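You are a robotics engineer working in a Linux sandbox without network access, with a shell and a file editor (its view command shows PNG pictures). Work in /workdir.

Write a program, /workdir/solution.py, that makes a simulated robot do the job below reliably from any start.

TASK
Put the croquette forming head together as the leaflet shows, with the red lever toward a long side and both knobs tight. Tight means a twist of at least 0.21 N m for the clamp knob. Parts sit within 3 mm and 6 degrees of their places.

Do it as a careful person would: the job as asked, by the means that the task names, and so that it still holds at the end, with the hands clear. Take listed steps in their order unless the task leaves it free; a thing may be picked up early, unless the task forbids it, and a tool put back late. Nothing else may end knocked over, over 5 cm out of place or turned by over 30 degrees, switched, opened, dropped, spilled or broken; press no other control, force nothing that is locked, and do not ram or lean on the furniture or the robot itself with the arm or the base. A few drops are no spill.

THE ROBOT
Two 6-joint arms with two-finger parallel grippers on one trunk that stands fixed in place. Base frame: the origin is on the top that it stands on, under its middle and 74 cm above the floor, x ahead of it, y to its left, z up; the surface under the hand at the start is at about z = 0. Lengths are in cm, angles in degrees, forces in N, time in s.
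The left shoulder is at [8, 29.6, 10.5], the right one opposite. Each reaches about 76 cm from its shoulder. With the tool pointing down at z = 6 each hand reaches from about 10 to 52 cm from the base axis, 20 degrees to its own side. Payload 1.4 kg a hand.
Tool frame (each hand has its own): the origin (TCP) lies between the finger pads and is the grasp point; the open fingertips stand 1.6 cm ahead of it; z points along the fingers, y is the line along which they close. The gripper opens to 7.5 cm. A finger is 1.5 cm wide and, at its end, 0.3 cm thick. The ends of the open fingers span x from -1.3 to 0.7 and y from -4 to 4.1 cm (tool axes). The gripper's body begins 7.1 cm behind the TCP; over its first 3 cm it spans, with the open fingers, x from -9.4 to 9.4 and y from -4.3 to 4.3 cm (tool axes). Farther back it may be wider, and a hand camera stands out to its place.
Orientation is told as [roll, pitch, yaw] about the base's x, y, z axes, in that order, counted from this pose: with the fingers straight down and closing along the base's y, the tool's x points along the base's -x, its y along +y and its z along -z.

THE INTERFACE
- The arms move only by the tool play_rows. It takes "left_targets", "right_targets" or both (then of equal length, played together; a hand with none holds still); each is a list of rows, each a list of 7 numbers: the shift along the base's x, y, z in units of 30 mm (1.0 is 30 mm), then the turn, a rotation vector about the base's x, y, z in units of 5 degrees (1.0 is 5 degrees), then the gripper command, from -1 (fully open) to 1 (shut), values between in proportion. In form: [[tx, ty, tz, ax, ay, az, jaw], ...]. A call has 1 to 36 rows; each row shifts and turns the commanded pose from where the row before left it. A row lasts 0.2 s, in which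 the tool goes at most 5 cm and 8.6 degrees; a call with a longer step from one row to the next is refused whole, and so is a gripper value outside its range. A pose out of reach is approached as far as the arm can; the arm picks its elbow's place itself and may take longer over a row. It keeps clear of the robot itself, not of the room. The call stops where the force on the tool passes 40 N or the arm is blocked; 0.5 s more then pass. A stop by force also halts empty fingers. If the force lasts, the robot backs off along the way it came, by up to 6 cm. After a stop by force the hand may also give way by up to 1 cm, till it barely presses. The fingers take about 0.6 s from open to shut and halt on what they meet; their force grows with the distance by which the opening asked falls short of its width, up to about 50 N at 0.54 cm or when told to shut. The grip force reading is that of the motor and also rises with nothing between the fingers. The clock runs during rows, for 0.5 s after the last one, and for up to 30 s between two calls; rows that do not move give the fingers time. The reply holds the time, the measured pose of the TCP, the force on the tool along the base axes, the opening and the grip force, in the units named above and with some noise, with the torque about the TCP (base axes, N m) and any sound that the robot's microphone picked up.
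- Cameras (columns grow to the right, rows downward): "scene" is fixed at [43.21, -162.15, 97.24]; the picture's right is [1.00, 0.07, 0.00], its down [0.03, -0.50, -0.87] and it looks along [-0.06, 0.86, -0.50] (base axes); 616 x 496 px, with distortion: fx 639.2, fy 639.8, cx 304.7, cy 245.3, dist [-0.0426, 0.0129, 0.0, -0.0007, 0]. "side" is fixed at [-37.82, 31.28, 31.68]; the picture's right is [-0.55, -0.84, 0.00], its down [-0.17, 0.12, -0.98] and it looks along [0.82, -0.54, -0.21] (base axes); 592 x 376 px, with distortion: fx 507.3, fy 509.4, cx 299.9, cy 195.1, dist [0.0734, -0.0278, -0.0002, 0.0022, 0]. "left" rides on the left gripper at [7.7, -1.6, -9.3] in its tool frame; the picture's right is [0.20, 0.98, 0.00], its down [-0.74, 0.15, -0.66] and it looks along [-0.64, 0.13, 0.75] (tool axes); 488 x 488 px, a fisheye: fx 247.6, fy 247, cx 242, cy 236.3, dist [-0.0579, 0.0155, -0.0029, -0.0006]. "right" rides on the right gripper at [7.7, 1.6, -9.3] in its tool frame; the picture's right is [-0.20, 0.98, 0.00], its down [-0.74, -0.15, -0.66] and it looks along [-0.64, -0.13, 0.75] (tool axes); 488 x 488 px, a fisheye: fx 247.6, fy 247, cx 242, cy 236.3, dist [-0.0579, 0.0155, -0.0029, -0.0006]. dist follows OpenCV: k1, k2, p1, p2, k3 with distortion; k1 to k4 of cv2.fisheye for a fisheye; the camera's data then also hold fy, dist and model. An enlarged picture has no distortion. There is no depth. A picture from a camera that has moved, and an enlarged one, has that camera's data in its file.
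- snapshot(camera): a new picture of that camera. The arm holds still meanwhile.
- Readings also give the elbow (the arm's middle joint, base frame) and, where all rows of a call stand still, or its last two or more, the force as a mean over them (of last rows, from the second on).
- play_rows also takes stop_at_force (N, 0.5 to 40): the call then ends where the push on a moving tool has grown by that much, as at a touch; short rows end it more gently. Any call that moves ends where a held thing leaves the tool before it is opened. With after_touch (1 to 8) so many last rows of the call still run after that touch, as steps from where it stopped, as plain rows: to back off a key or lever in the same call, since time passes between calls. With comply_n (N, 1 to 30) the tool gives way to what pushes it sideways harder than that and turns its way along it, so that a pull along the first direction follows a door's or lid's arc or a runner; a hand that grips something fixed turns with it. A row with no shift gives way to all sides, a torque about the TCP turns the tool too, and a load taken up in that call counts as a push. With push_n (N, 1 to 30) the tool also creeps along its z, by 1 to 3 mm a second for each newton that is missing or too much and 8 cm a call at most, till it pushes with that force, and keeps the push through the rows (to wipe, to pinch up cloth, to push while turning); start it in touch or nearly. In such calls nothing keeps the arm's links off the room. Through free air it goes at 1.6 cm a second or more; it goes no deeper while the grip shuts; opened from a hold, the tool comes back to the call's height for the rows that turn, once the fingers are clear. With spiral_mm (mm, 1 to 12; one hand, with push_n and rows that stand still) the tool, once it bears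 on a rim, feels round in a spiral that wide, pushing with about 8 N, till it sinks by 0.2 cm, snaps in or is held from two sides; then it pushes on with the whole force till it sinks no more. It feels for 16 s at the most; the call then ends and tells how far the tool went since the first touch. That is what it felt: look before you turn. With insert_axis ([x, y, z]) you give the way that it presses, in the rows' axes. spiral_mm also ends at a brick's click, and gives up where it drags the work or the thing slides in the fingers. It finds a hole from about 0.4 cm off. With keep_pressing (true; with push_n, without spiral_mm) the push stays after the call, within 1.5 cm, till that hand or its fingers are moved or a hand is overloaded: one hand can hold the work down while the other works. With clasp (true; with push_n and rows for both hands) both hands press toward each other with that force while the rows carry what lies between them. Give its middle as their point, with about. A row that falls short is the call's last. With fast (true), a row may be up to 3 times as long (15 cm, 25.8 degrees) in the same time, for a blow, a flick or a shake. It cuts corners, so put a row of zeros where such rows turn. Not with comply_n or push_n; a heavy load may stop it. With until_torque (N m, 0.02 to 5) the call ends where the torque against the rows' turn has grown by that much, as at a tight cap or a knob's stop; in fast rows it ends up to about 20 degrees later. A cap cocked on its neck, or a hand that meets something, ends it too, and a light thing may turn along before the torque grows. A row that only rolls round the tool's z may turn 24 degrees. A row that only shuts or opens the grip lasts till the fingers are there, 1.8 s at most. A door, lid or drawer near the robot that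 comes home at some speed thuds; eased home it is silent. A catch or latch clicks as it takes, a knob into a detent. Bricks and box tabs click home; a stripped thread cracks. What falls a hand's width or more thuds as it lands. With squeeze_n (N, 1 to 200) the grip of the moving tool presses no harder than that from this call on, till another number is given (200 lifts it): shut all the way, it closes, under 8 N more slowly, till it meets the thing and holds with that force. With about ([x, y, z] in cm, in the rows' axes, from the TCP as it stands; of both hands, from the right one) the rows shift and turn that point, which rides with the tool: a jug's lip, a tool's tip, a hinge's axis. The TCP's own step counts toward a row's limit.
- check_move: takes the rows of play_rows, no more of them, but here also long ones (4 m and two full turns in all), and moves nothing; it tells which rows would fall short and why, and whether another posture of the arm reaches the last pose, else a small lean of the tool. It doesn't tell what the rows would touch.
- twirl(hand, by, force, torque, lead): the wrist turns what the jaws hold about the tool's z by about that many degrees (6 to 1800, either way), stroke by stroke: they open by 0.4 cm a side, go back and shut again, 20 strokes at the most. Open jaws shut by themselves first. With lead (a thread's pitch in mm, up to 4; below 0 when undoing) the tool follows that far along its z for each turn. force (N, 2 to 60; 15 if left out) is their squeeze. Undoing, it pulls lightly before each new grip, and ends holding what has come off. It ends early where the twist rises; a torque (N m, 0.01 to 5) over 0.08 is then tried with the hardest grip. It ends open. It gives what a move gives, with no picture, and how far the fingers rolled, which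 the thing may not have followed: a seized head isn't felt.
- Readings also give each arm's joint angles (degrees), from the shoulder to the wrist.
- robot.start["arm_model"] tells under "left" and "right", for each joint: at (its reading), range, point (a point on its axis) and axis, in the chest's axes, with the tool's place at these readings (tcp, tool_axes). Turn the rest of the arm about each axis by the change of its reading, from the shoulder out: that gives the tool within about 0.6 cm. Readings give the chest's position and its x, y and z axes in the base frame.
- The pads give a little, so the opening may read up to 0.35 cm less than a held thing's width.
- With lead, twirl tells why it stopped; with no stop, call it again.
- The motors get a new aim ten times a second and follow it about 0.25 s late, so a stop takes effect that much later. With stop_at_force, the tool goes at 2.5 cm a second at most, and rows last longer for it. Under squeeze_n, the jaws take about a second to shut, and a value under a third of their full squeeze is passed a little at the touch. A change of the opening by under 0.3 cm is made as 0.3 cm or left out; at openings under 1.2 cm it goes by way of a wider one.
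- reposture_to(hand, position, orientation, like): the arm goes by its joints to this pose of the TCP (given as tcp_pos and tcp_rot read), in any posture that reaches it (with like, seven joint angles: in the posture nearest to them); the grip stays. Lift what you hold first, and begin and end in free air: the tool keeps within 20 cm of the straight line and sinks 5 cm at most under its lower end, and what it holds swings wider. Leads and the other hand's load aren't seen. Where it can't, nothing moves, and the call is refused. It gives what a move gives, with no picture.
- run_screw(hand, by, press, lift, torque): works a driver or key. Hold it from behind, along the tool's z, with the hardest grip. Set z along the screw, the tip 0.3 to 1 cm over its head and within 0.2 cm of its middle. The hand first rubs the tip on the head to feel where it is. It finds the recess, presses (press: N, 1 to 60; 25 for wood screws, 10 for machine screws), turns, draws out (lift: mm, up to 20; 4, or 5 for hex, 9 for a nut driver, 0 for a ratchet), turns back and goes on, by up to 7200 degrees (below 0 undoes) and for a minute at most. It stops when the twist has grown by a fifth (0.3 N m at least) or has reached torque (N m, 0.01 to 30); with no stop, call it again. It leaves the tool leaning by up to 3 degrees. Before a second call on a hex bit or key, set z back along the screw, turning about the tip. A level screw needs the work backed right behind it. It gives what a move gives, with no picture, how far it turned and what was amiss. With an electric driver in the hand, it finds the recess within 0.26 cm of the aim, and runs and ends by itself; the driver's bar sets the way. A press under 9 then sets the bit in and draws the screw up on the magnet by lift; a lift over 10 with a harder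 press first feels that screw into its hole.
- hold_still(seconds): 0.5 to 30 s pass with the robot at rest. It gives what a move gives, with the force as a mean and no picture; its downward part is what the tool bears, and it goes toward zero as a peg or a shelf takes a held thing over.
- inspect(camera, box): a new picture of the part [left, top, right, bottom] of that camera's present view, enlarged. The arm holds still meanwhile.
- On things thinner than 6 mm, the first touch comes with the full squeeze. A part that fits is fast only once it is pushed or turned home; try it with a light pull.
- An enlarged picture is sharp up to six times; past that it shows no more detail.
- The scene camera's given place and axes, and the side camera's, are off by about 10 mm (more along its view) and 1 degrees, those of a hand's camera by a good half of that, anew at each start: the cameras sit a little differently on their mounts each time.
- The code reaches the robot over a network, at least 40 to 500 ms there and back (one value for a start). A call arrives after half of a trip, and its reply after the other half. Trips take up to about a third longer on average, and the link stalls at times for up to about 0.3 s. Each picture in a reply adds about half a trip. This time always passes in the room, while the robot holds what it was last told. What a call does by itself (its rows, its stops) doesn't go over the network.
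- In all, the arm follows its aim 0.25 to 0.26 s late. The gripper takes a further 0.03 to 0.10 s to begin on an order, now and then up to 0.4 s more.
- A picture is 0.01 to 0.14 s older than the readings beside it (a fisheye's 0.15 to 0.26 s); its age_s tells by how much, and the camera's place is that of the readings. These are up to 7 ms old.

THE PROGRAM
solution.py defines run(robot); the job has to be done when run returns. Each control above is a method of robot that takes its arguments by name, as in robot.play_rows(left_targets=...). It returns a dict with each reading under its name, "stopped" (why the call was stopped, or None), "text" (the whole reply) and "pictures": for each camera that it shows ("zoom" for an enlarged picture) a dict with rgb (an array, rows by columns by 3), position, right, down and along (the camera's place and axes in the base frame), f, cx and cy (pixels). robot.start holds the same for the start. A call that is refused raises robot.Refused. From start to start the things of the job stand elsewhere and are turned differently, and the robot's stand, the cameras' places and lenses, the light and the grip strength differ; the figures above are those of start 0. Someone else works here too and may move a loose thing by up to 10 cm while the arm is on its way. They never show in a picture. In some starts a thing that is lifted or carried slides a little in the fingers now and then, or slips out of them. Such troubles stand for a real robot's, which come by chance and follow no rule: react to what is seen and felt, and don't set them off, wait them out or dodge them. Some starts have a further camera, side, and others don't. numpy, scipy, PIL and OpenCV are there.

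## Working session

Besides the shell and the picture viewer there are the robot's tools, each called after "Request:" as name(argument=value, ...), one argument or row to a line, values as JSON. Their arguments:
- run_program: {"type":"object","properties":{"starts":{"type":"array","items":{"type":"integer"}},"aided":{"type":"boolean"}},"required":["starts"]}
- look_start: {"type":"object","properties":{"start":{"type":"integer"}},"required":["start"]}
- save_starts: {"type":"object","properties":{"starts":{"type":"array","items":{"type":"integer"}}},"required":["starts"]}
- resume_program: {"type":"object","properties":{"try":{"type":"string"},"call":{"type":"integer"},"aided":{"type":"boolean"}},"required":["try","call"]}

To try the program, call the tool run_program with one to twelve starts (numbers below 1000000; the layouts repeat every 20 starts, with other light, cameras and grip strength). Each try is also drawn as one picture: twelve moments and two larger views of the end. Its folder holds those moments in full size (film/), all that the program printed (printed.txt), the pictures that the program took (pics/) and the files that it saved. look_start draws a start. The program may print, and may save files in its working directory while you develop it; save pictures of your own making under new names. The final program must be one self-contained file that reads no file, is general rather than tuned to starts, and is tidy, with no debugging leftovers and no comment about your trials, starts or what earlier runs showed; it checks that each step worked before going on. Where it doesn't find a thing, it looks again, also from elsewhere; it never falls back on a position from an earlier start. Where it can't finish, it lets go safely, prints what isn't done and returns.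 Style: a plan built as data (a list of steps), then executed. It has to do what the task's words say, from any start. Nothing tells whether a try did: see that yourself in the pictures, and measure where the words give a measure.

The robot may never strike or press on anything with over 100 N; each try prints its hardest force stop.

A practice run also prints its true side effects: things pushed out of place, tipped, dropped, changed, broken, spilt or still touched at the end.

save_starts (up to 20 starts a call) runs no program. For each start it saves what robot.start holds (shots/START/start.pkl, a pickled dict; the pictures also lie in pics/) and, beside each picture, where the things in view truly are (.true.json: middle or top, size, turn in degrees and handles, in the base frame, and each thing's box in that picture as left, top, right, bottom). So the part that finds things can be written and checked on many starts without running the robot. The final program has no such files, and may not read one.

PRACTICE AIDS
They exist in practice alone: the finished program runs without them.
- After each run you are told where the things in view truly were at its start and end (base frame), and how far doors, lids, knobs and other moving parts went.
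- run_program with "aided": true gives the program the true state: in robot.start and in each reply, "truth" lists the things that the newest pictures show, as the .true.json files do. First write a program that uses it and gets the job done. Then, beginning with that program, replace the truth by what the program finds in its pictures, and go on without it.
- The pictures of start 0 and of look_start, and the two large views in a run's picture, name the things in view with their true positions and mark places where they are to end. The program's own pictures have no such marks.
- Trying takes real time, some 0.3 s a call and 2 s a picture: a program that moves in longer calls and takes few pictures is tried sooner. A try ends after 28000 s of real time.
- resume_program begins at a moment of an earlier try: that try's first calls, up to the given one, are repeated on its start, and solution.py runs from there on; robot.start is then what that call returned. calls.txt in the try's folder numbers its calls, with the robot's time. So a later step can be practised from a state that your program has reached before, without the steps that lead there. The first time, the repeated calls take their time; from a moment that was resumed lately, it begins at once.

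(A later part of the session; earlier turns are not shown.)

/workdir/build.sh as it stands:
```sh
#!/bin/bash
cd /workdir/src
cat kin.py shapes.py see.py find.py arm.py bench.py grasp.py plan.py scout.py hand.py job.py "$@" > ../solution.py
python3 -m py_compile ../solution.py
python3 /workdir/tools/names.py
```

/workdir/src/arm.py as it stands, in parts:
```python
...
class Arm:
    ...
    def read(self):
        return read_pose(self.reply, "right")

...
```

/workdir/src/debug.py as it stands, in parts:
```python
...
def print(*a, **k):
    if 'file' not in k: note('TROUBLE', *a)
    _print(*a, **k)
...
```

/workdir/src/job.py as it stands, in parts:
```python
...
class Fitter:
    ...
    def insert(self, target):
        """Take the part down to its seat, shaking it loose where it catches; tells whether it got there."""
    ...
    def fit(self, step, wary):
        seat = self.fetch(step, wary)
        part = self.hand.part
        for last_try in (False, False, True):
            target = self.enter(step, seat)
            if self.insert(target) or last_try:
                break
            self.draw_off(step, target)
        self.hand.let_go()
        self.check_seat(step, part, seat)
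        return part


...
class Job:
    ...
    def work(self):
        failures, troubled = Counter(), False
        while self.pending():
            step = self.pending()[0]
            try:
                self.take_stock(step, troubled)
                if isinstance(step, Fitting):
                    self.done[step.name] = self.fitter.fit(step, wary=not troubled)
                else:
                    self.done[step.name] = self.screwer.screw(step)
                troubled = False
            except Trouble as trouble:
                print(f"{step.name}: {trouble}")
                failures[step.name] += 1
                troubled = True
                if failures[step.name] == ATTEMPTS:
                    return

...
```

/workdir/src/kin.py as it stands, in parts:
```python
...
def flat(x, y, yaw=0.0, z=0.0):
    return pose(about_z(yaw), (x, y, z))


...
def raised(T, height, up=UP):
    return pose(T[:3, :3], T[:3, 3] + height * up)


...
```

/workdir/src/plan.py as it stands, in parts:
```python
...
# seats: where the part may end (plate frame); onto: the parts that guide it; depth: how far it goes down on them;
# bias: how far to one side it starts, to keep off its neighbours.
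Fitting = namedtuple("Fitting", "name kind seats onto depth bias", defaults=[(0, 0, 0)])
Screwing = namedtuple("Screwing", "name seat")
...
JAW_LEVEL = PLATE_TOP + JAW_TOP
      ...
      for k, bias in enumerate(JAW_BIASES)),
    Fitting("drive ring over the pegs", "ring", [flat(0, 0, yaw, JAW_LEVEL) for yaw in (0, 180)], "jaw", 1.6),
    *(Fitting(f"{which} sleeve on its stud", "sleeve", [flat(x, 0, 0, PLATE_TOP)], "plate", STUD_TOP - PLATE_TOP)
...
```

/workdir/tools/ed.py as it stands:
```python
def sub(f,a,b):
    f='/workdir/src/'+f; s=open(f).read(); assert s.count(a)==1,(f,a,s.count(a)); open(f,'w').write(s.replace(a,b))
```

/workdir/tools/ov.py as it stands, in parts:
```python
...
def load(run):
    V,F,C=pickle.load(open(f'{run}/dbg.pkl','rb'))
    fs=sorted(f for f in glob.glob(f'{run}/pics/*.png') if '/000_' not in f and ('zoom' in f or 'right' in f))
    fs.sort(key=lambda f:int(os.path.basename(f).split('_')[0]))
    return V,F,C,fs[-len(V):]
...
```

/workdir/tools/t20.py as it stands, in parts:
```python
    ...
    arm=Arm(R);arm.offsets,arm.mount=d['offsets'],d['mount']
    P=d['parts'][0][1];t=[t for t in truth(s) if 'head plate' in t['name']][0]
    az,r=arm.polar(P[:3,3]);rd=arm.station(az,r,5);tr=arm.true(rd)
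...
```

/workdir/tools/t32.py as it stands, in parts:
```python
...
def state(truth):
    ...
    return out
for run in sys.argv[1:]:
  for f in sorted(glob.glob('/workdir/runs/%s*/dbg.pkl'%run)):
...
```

```bash
cd /workdir && for r in 031_start83 028_start62 025_start48 031_start96 031_start80; do echo == $r; awk '/STEP 6 /{p=1} /STEP 7 /{p=0} p' runs/$r/log.txt | grep -v "fit v.* \(jaw\|plate\)" | tail -16 | cut -c1-190; done
```

```text
== 031_start83
 230  874    settle [-0.18  0.04 -0.33  0.04  0.71 -0.24] [ 3.2  2.  -4.4] q [ 26.  25.  86.  54.  83. -35.] cmd-q [ 0.3 -0.9 -0.9 -0.9  0.9 -0.3]
 231  875    fit v87 ring share 0.79 n 320 [ 0.01 -0.    0.01 -0.05 -0.58 -0.01]
 231  875   MISS 0.180 [ 0.02  0.27 -0.42  0.76 -0.14 -0.23]
 232  880    settle [-0.19  0.01 -0.33  0.06  0.62  0.42] [ 0.9  0.2 -3.4] q [ 26.  25.  85.  55.  83. -36.] cmd-q [ 0.3 -1.  -1.2 -0.9  1.2  0.1]
 233  881    fit v88 ring share 0.78 n 325 [ 0.   -0.01  0.   -0.05 -0.21 -0.04]
 233  881   MISS 0.136 [-0.1   0.17 -0.32  0.53 -0.07  0.34]
 234  885    settle [-0.07 -0.02 -0.05 -0.03  0.28 -0.13] [ 0.7  0.5 -3.4] q [ 26.  26.  85.  55.  84. -36.] cmd-q [ 0.3 -1.  -1.  -1.1  1.1 -0.1]
 235  886    fit v89 ring share 0.78 n 364 [ 0.   -0.    0.   -0.01 -0.12  0.01]
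 235  887   MISS 0.039 [-0.05  0.02 -0.08  0.34 -0.1  -0.1 ]
 235  887   level [-0.05  0.02  1.92  0.34 -0.1  -0.1 ] [ 0.7  0.5 -3.4]
 236  888   level [-0.06  0.05  1.03  0.25 -0.3  -0.13] [ 0.1 -0.3 -4.4]
 236  888   insert
 236  888   level [-0.06  0.05  1.03  0.25 -0.3  -0.13] [ 0.1 -0.3 -4.4]
 237  891   level [-0.03  0.07  0.03  0.06 -0.4  -0.08] [ 1.   0.7 -1.5]
 239  897   check
 240  898    fit v90 ring share 0.75 n 700 [-0.1   0.03  0.08  0.23  0.18 -0.29]
== 028_start62
 249  814    settle [-0.22 -0.22 -0.23 -0.47  0.57 -0.12] [ 0.6  0.7 -1.7] q [ 23.  12. 103.  56. 100.  50.] cmd-q [ 0.2 -0.9 -0.7 -0.9 -0.7  0.3]
 250  816    fit v97 ring share 0.77 n 700 [ 0. -0. -0. -0.  0. -0.]
 250  816   MISS 0.248 [-0.1   0.36 -0.28  0.84  0.02 -0.44]
 251  824    settle [-0.13 -0.18 -0.06 -0.26  0.47  0.04] [ 2.4  1.6 -3.6] q [ 23.  12. 103.  56. 100.  49.] cmd-q [ 0.3 -0.9 -0.5 -1.3 -0.6  0.5]
 252  825    fit v98 ring share 0.76 n 700 [ 0.    0.   -0.    0.02  0.    0.01]
 252  825   MISS 0.130 [ 0.02  0.19 -0.1   0.54  0.1   0.36]
 253  832    settle [-0.12 -0.02 -0.26  0.01  0.31  0.15] [ 0.4 -0.5 -2.7] q [ 23.  12. 104.  55.  99.  49.] cmd-q [ 0.2 -1.  -1.  -0.8 -0.5  0.6]
 254  834    fit v99 ring share 0.77 n 700 [-0.    0.   -0.    0.02  0.02  0.01]
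 254  835   MISS 0.082 [-0.    0.13 -0.26  0.25 -0.24  0.07]
 254  835   level [-0.    0.13  1.74  0.25 -0.24  0.07] [ 0.4 -0.5 -2.7]
 255  837   level [ 0.    0.09  1.15 -0.01 -0.16  0.02] [-0.4 -0.1 -3.6]
 255  837   insert
 255  837   level [ 0.    0.09  1.15 -0.01 -0.16  0.02] [-0.4 -0.1 -3.6]
 256  841   level [-0.01  0.02  0.06 -0.41 -0.04  0.1 ] [ 1.6  0.5 -0.7]
 258  852   check
 259  854    fit v100 ring share 0.77 n 700 [-0.06  0.02  0.08 -0.06  0.25 -0.67]
== 025_start48
 253  602    settle [-0.14 -0.05 -0.68 -0.49  0.99 -0.24] [ 1.9  0.5 -3.2] q [10. 33. 75. 62. 98. 50.] cmd-q [-0.2 -1.8  0.3 -1.2 -0.6  0.1]
 254  603    fit v92 ring share 0.77 n 700 [ 0.02  0.02 -0.01  0.48 -0.65  0.3 ]
 254  604   MISS 0.115 [-0.03  0.15 -0.76  1.63  0.16 -0.52]
 255  609    settle [-0.25 -0.2  -0.2  -0.54  1.01 -0.1 ] [ 0.9  0.9 -4.6] q [10. 33. 75. 62. 97. 50.] cmd-q [-0.1 -1.9  0.7 -2.1 -0.8  0.3]
 256  610    fit v93 ring share 0.76 n 700 [ 0.01  0.01 -0.01  0.14 -0.11  0.1 ]
 256  610   MISS 0.273 [ 0.08  0.4  -0.28  1.19 -0.31 -0.62]
 257  614    settle [-0.17 -0.08 -0.32 -0.08  0.68 -0.08] [ 1.5  1.3 -3.4] q [10. 33. 75. 62. 97. 49.] cmd-q [-0.1 -2.   0.3 -1.9 -0.7  0.2]
 258  615    fit v94 ring share 0.76 n 700 [ 0.    0.    0.    0.06 -0.1   0.02]
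 258  616   MISS 0.111 [ 0.08  0.16 -0.38  0.72 -0.2   0.04]
 258  616   level [ 0.08  0.16  1.62  0.72 -0.2   0.04] [ 1.5  1.3 -3.4]
 259  618   level [-0.    0.2   0.96  0.62 -0.1  -0.04] [ 0.4 -0.2 -3.8]
 259  618   insert
 259  618   level [-0.    0.2   0.96  0.62 -0.1  -0.04] [ 0.4 -0.2 -3.8]
 260  621   level [-0.01  0.21  0.02  0.42  0.09 -0.1 ] [ 5.6  2.3 -2.3]
 262  628   check
 263  629    fit v95 ring share 0.72 n 700 [ 0.09  0.14  0.05  0.16  0.07 -0.29]
== 031_start96
 222  906    settle [-0.25 -0.05 -0.45 -0.15  1.12  0.12] [ 0.6  0.4 -3.5] q [ 33.  18.  97.  46. 100.  30.] cmd-q [-0.2 -1.4  0.4 -1.5  1.1 -0.1]
 223  908    fit v84 ring share 0.74 n 292 [ 0.    0.   -0.   -0.03  0.04  0.01]
 223  908   MISS 0.125 [ 0.05  0.17 -0.46  1.44 -0.57  0.44]
 224  914    settle [-0.23 -0.05 -0.3  -0.19  0.39  0.15] [ 0.4  0.8 -3.5] q [ 33.  16.  98.  45. 100.  31.] cmd-q [-0.4 -1.2 -0.1 -1.2  0.9 -0.1]
 225  916    fit v85 ring share 0.72 n 294 [ 0.   -0.   -0.01 -0.    0.04  0.02]
 225  916   MISS 0.193 [ 0.14  0.26 -0.28  0.33 -0.16  0.33]
 226  920    settle [-0.04 -0.05 -0.1  -0.16  0.36 -0.11] [ 0.6  0.6 -2.3] q [ 33.  17.  97.  46. 100.  31.] cmd-q [-0.3 -1.5  0.3 -1.6  1.  -0.2]
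 227  922    fit v86 ring share 0.72 n 338 [-0.   -0.    0.   -0.02 -0.04 -0.02]
 227  922   MISS 0.032 [ 0.01  0.04 -0.11  0.49 -0.03  0.17]
 227  922   level [ 0.01  0.04  1.89  0.49 -0.03  0.17] [ 0.6  0.6 -2.3]
 228  925   level [0.02 0.05 1.01 0.27 0.   0.21] [ 1.7  1.1 -2.9]
 228  925   insert
 228  925   level [0.02 0.05 1.01 0.27 0.   0.21] [ 1.7  1.1 -2.9]
 229  927   level [-0.01  0.08  0.03  0.05  0.04  0.16] [ 0.6  1.1 -0.5]
 231  933   check
 232  937    fit v87 ring share 0.74 n 700 [-0.02  0.09  0.07  0.1  -0.11 -0.74]
== 031_start80
 280 1045    settle [-0.15 -0.03 -0.42 -0.22  0.76 -0.06] [ 1.9  0.1 -3.6] q [ 8. 31. 78. 64. 91. 26.] cmd-q [-0.3 -0.9 -1.3 -0.2 -1.  -0.3]
 281 1047    fit v110 ring share 0.78 n 349 [-0.   -0.   -0.   -0.03  0.06 -0.03]
 281 1047   MISS 0.146 [ 0.04  0.21 -0.42  0.67 -0.36  0.33]
 282 1051    settle [-0.13 -0.04 -0.09 -0.17  0.5   0.05] [ 1.1  0.9 -3.9] q [ 8. 31. 77. 65. 91. 26.] cmd-q [-0.3 -0.9 -1.1 -0.6 -1.1 -0.2]
 283 1052    fit v111 ring share 0.78 n 372 [ 0.    0.   -0.    0.04  0.03  0.02]
 283 1052   MISS 0.113 [ 0.1   0.15 -0.15  0.39  0.17 -0.03]
 284 1056    settle [-0.01 -0.01  0.07 -0.07 -0.15 -0.18] [ 1.2  0.7 -3.3] q [ 8. 31. 77. 65. 91. 26.] cmd-q [-0.3 -0.6 -1.3 -0.4 -1.2 -0.4]
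 285 1058    fit v112 ring share 0.79 n 429 [ 0.    0.   -0.    0.03  0.03  0.01]
 285 1058   MISS 0.039 [-0.06 -0.    0.11  0.08 -0.28 -0.41]
 285 1058   level [-0.06 -0.    2.11  0.08 -0.28 -0.41] [ 1.2  0.7 -3.3]
 286 1060   level [-0.08  0.06  0.97  0.08 -0.28 -0.41] [-2.2 -0.3 -4. ]
 286 1060   insert
 286 1060   level [-0.08  0.06  0.97  0.08 -0.28 -0.41] [-2.2 -0.3 -4. ]
 287 1063   level [-0.14  0.02  0.06 -0.24 -0.12 -0.39] [1.4 0.8 0.2]
 289 1067   check
 290 1068    fit v113 ring share 0.76 n 700 [-0.08  0.    0.01 -0.18  0.19 -0.48]
```

```bash
cd /workdir && cat > tools/t33.py <<'EOF'
import sys,pickle,glob,re,numpy as np
exec(open('/workdir/tools/t32.py').read().split('for run in')[0])
for run in sys.argv[1:]:
    f='/workdir/runs/%s/dbg.pkl'%run
    d=pickle.load(open(f,'rb')); steps={int(l.split()[0]):l.split()[3] for l in open(f.replace('dbg.pkl','log.txt')) if ' STEP ' in l}
    last=None; step=None; print('==',run)
    for n,c in enumerate(d[2],1):
        if n-1 in steps: step=steps[n-1]
        if c[2].get('truth'):
            s=state(c[2]['truth'])
            if s and 'r' in s and len(s)==7:
                v=np.array([s[k] for k in (0,1,2,3,4,5,'r')])
                if last is None or np.abs(v-last).max()>1.5: print(n,c[0],'step',step,v,[t['yaw'] for t in c[2]['truth'] if 'head plate' in t['name']]); last=v
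EOF
python3 tools/t33.py 025_start55 025_start48 025_start54 031_start83 028_start62 028_start69 025_start63
```

```text
== 025_start55
286 play_rows step 6 [ 1.  1. -1.  0.  0.  0. -1.] [-40.0]
630 play_rows step 12 [-2. -4. -4. -2. -1.  0.  1.] [-1.0]
== 025_start48
260 play_rows step 6 [2. 2. 0. 0. 0. 4. 0.] [-42.0]
602 play_rows step 12 [ 2.  2. -1. -1.  0.  4.  2.] [-42.0]
605 play_rows step 12 [ 2.  0. -2. -1.  0.  4.  2.] [-42.0]
== 025_start54
224 play_rows step 6 [ 1.  1. -1. -1.  0.  2.  0.] [-48.0]
792 play_rows step 15 [ 1.  0. -1. -1. -1.  1.  3.] [-48.0]
== 031_start83
237 play_rows step 6 [ 3.  2.  1. -1. -1. -1. -1.] [-117.0]
== 028_start62
256 play_rows step 6 [ 3.  3.  1.  0.  0.  0. -1.] [-56.0]
== 028_start69
451 play_rows step 6 [ 0. -1.  0.  0.  1.  0.  0.] [-14.0]
== 025_start63
215 play_rows step 6 [ 1.  1.  0. -3. -1. -1.  0.] [-117.0]
```

```bash
cd /workdir && cat runs/025_start55/printed.txt | tail; awk '$1>=612 && $1<=660' runs/025_start55/log.txt | grep -v "fit v" | cut -c1-220 | head -60
```

```text
jaw 5 on its pin: something has been moved
bridge on the studs: the bridge does not sit right
bridge on the studs: the bridge does not sit right
second knob on its stud: the base plate is not where it was
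The forming head is put together.
calls 823 time 3102 cpu 104 MB 471
 614 2012   KNOB height 0.15 plate [ 43.16 -24.54] 138.9
 614 2012 STEP 12 second knob on its stud 
 614 2014   pick knob cost 1.9 az/r [18.01 46.42] q [ 18.  42.  69.  55.  84. -24.] lean 14
 618 2022    settle [-0.11  0.11  0.07 -0.03 -0.01  0.37] [3.5 1.1 2.2] q [ 18.  42.  63.  61.  83. -24.] cmd-q [-0.3  0.   0.1 -0.3 -0.1  0.4]
 621 2025    lower [ 0.12  0.06  0.1   0.08 -0.25  0.12] [-0.6  0.4  0.5]
 625 2037   picked w 2.87 hold vs plan [-0.2  -0.18  0.04 -0.34  0.09  0.2 ]
 627 2053 TROUBLE second knob on its stud: the base plate is not where it was
 627 2053 STEP 12 second knob on its stud AGAIN
 629 2061   SETDOWN knob [16.48 -4.04]
 632 2080    settle [ 0.01 -0.05  0.07  0.09  0.1  -0.03] [0.2 0.2 0.2] q [ 68.   1. 123.  40.  89.   1.] cmd-q [-0.1 -0.1  0.3 -0.4  0.2  0.3]
 637 2088    touched [16.48 -4.17  3.2 ] [16.45 -4.17  2.88] [-0.3 -0.5  2.2]
 644 2099 REPLATE [ 2.57  6.27  0.    0.    0.   39.74]
 644 2099 SEARCH [ 38.29 -17.78   9.93]
 650 2110 SEARCHED []
 650 2110   pick knob cost 0.0 az/r [68. 28.] q [ 68.  15. 111.  52.  89.  -0.] lean 0
 654 2118    settle [ 0.03  0.06  0.15  0.15  0.1  -0.04] [-0.1  0.3  0.6] q [ 67.  14. 107.  59.  88.  -1.] cmd-q [-0.  -0.1  0.7 -0.6  0.3  0.4]
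 657 2121    lower [0.07 0.02 0.1  0.2  0.07 0.03] [-0.2 -0.1  1.1]
```

```bash
cd /workdir && cat > tools/t34.py <<'EOF'
import sys,pickle,glob,numpy as np
np.set_printoptions(precision=1,suppress=True,linewidth=200)
for run in sys.argv[1:]:
  for f in sorted(glob.glob('/workdir/runs/%s*/dbg.pkl'%run)):
    d=pickle.load(open(f,'rb')); steps={int(l.split()[0]):l.split()[3] for l in open(f.replace('dbg.pkl','log.txt')) if ' STEP ' in l}
    last=None; step=None; ev=[]
    for n,c in enumerate(d[2],1):
        if n-1 in steps: step=steps[n-1]
        for t in c[2].get('truth') or []:
            if 'head plate' in t['name']:
                v=np.r_[t['centre'][:2],t['yaw']]
                if last is not None and (np.abs(v-last)>[0.35,0.35,2.5]).any(): ev.append('n%d s%s %s'%(n,step,v-last)); last=v
                if last is None: last=v
    print(f.split('/')[-2],ev)
EOF
python3 tools/t34.py 025 028 031
```

```text
025_start46 []
025_start48 []
025_start52 []
025_start53 []
025_start54 []
025_start55 ['n626 s12 [-5.8 -3.5 35. ]', 'n630 s12 [-0.3  0.3  4. ]']
025_start56 []
025_start57 []
025_start58 []
025_start59 []
025_start63 []
025_start67 []
028_start60 []
028_start61 []
028_start62 []
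028_start64 []
028_start65 []
028_start69 ['n258 s4 [-12.3   7.4   7. ]', 'n261 s4 [ 17.7 -16.4  47. ]', 'n263 s4 [ -0.9   5.4 -34. ]']
028_start70 []
028_start71 []
028_start72 []
028_start73 []
028_start76 []
028_start88 []
031_start80 []
031_start83 []
031_start86 []
031_start87 []
031_start89 []
031_start91 []
031_start94 []
031_start95 []
031_start96 []
031_start97 []
031_start98 []
031_start99 []
```

```bash
cd /workdir && python3 - <<'EOF'
import pickle,numpy as np
np.set_printoptions(precision=1,suppress=True,linewidth=200)
d=pickle.load(open('/workdir/runs/025_start55/dbg.pkl','rb'))
for n in range(619,633):
    c=d[2][n-1]; r=c[2]
    tr=r.get('truth') or []
    print(n,c[0],r.get('t'),r.get('right_tcp_pos'),r.get('right_tcp_rot'),r.get('right_force'),r.get('right_grip_width'),[(t['centre'],t['yaw']) for t in tr if 'head plate' in t['name'] or 'knob' in t['name']], r.get('sound'))
EOF
diff <(sed -n '/def lift_clear/,/def pick/p' runs/025_start55/solution.py) <(sed -n '/def lift_clear/,/def pick/p' solution.py)
```

```text
619 inspect None None None None None [([43.5, -24.4, 3.6], -40.0), ([50.5, -15.8, 0.9], -22.0), ([49.5, -29.5, 6.7], -155.0)] None
620 play_rows 1283.4 [50.56, -15.55, 3.79] [0.4, -15.9, 42.8] [-6.1, -2.5, -1.1] 4.62 [([43.5, -24.4, 3.6], -40.0), ([50.5, -15.8, 0.9], -22.0), ([49.5, -29.5, 6.7], -155.0)] None
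621 play_rows 1285.2 [50.61, -15.49, 3.01] [0.5, -15.8, 42.7] [-0.6, 0.4, 0.5] 4.62 [([43.5, -24.4, 3.6], -40.0), ([50.5, -15.8, 0.9], -22.0), ([49.5, -29.5, 6.7], -155.0)] None
622 play_rows 1286.2 [50.67, -15.49, 2.89] [0.4, -15.9, 42.7] [-1.3, 0.4, -0.6] 2.87 [([43.5, -24.4, 3.6], -40.0), ([50.4, -15.7, 0.9], -23.0), ([49.5, -29.5, 6.7], -155.0)] None
623 play_rows 1288.4 [50.27, -15.68, 6.1] [1.1, -14.6, 42.5] [4.0, 0.5, -0.2] 2.87 [([43.5, -24.4, 3.6], -40.0), ([49.9, -15.9, 4.1], -23.0), ([49.5, -29.5, 6.7], -155.0)] None
624 play_rows 1290.0 [50.09, -15.87, 6.77] [1.5, -14.1, 42.5] [-5.9, -0.3, -11.1] 2.87 [([43.5, -24.5, 3.8], -40.0), ([49.8, -16.0, 4.7], -22.0), ([49.3, -29.7, 6.9], -155.0)] None
625 inspect None None None None None [([43.5, -24.5, 3.8], -40.0), ([49.8, -16.0, 4.7], -22.0), ([49.3, -29.7, 6.9], -155.0)] None
626 play_rows 1294.0 [38.79, -17.51, 9.88] [3.4, -17.1, 16.8] [4.1, 4.3, -8.9] 2.87 [([37.8, -27.9, 4.8], -5.0), ([38.8, -17.4, 7.8], -48.0), ([45.6, -29.2, 7.8], -121.0)] None
627 inspect None None None None None [([37.8, -27.9, 4.8], -5.0), ([38.8, -17.4, 7.8], -48.0), ([45.6, -29.2, 7.8], -121.0)] None
628 play_rows 1295.0 [38.78, -17.51, 9.88] [3.4, -17.1, 16.8] [4.0, 5.2, -9.3] 2.87 [([37.8, -27.9, 4.8], -5.0), ([38.8, -17.4, 7.8], -48.0), ([45.6, -29.2, 7.8], -121.0)] None
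629 play_rows 1296.5 [38.75, -17.66, 10.16] [3.4, -16.8, 16.5] [1.2, 3.0, -10.0] 2.87 [([37.8, -28.0, 4.9], -5.0), ([38.7, -17.5, 8.1], -48.0), ([45.5, -29.4, 7.9], -121.0)] None
630 play_rows 1302.7 [16.44, -4.22, 7.21] [0.8, -16.0, 67.1] [0.9, 0.0, -0.4] 2.87 [([37.5, -27.6, 3.6], -1.0), ([16.8, -5.1, 5.0], 2.0), ([45.3, -27.7, 6.7], -116.0)] None
631 inspect None None None None None [([37.5, -27.6, 3.6], -1.0), ([16.8, -5.1, 5.0], 2.0), ([45.3, -27.7, 6.7], -116.0)] None
632 play_rows 1307.5 [16.58, -3.66, 3.75] [1.0, -15.6, 66.9] [0.2, 0.2, 0.2] 2.87 [([37.5, -27.6, 3.6], -1.0), ([16.9, -4.5, 1.5], 2.0), ([45.3, -27.7, 6.7], -116.0)] None
0a1,13
>     def lift_clear(self, rise):
>         """Raise the held part over its neighbours; on the table it first draws away so as not to catch on one."""
>         arm, relief = self.arm, self.bench.relief(self.part)
>         points = apply(arm.tool() @ self.hold, self.part.shape.points)
>         if points[:, 2].min() < 1.0:
>             both = np.vstack([points, apply(arm.tool(), hand_points(round(arm.opening(), 1)))])
>             step = max(SIDESTEPS, key=lambda s: sum(relief.clearance(both + s, r) > 0 for r in (0.25, 0.75, 1.25)))
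>             if step[:2].any():
>                 arm.move(arm.within_reach(pose(p=step) @ arm.goal()), 0.4)
>                 points += step
>         arm.lift(max(rise, 1.0 - relief.clearance(points, 1.0)))
> 
>     def pick(self, grasp, wary):
```

```bash
cd /workdir && python3 - <<'EOF'
exec(open('/workdir/tools/ed.py').read())
sub('plan.py','''# bias: how far to one side it starts, to keep off its neighbours.
Fitting = namedtuple("Fitting", "name kind seats onto depth bias", defaults=[(0, 0, 0)])''','''# bias: how far to one side it starts, to keep off its neighbours; ease: how much sooner its way down ends, so that it
# is not pressed onto parts that it could drag along.
Fitting = namedtuple("Fitting", "name kind seats onto depth bias ease", defaults=[(0, 0, 0), 0.0])''')
sub('plan.py','''[flat(0, 0, yaw, JAW_LEVEL) for yaw in (0, 180)], "jaw", 1.6),''','''[flat(0, 0, yaw, JAW_LEVEL) for yaw in (0, 180)], "jaw", 1.6,
            ease=0.4),''')
sub('job.py','if self.insert(target) or last_try:','if self.insert(raised(target, step.ease)) or last_try:')
sub('hand.py','''        except Trouble as trouble:
            if not isinstance(trouble, (Unreachable, Overturned)):
''','''        except Trouble as trouble:
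            if isinstance(trouble, (Unreachable, Halted)):
                self.bench.bad_grasps.append(part.T @ grasp.hand)
            if not isinstance(trouble, (Unreachable, Overturned)):
''')
EOF
echo "SKIP=(7,8,9,10,11,12,13,14,15)" > src/cfg.py && ./build.sh debug.py cfg.py
```

```text
(no output)
```

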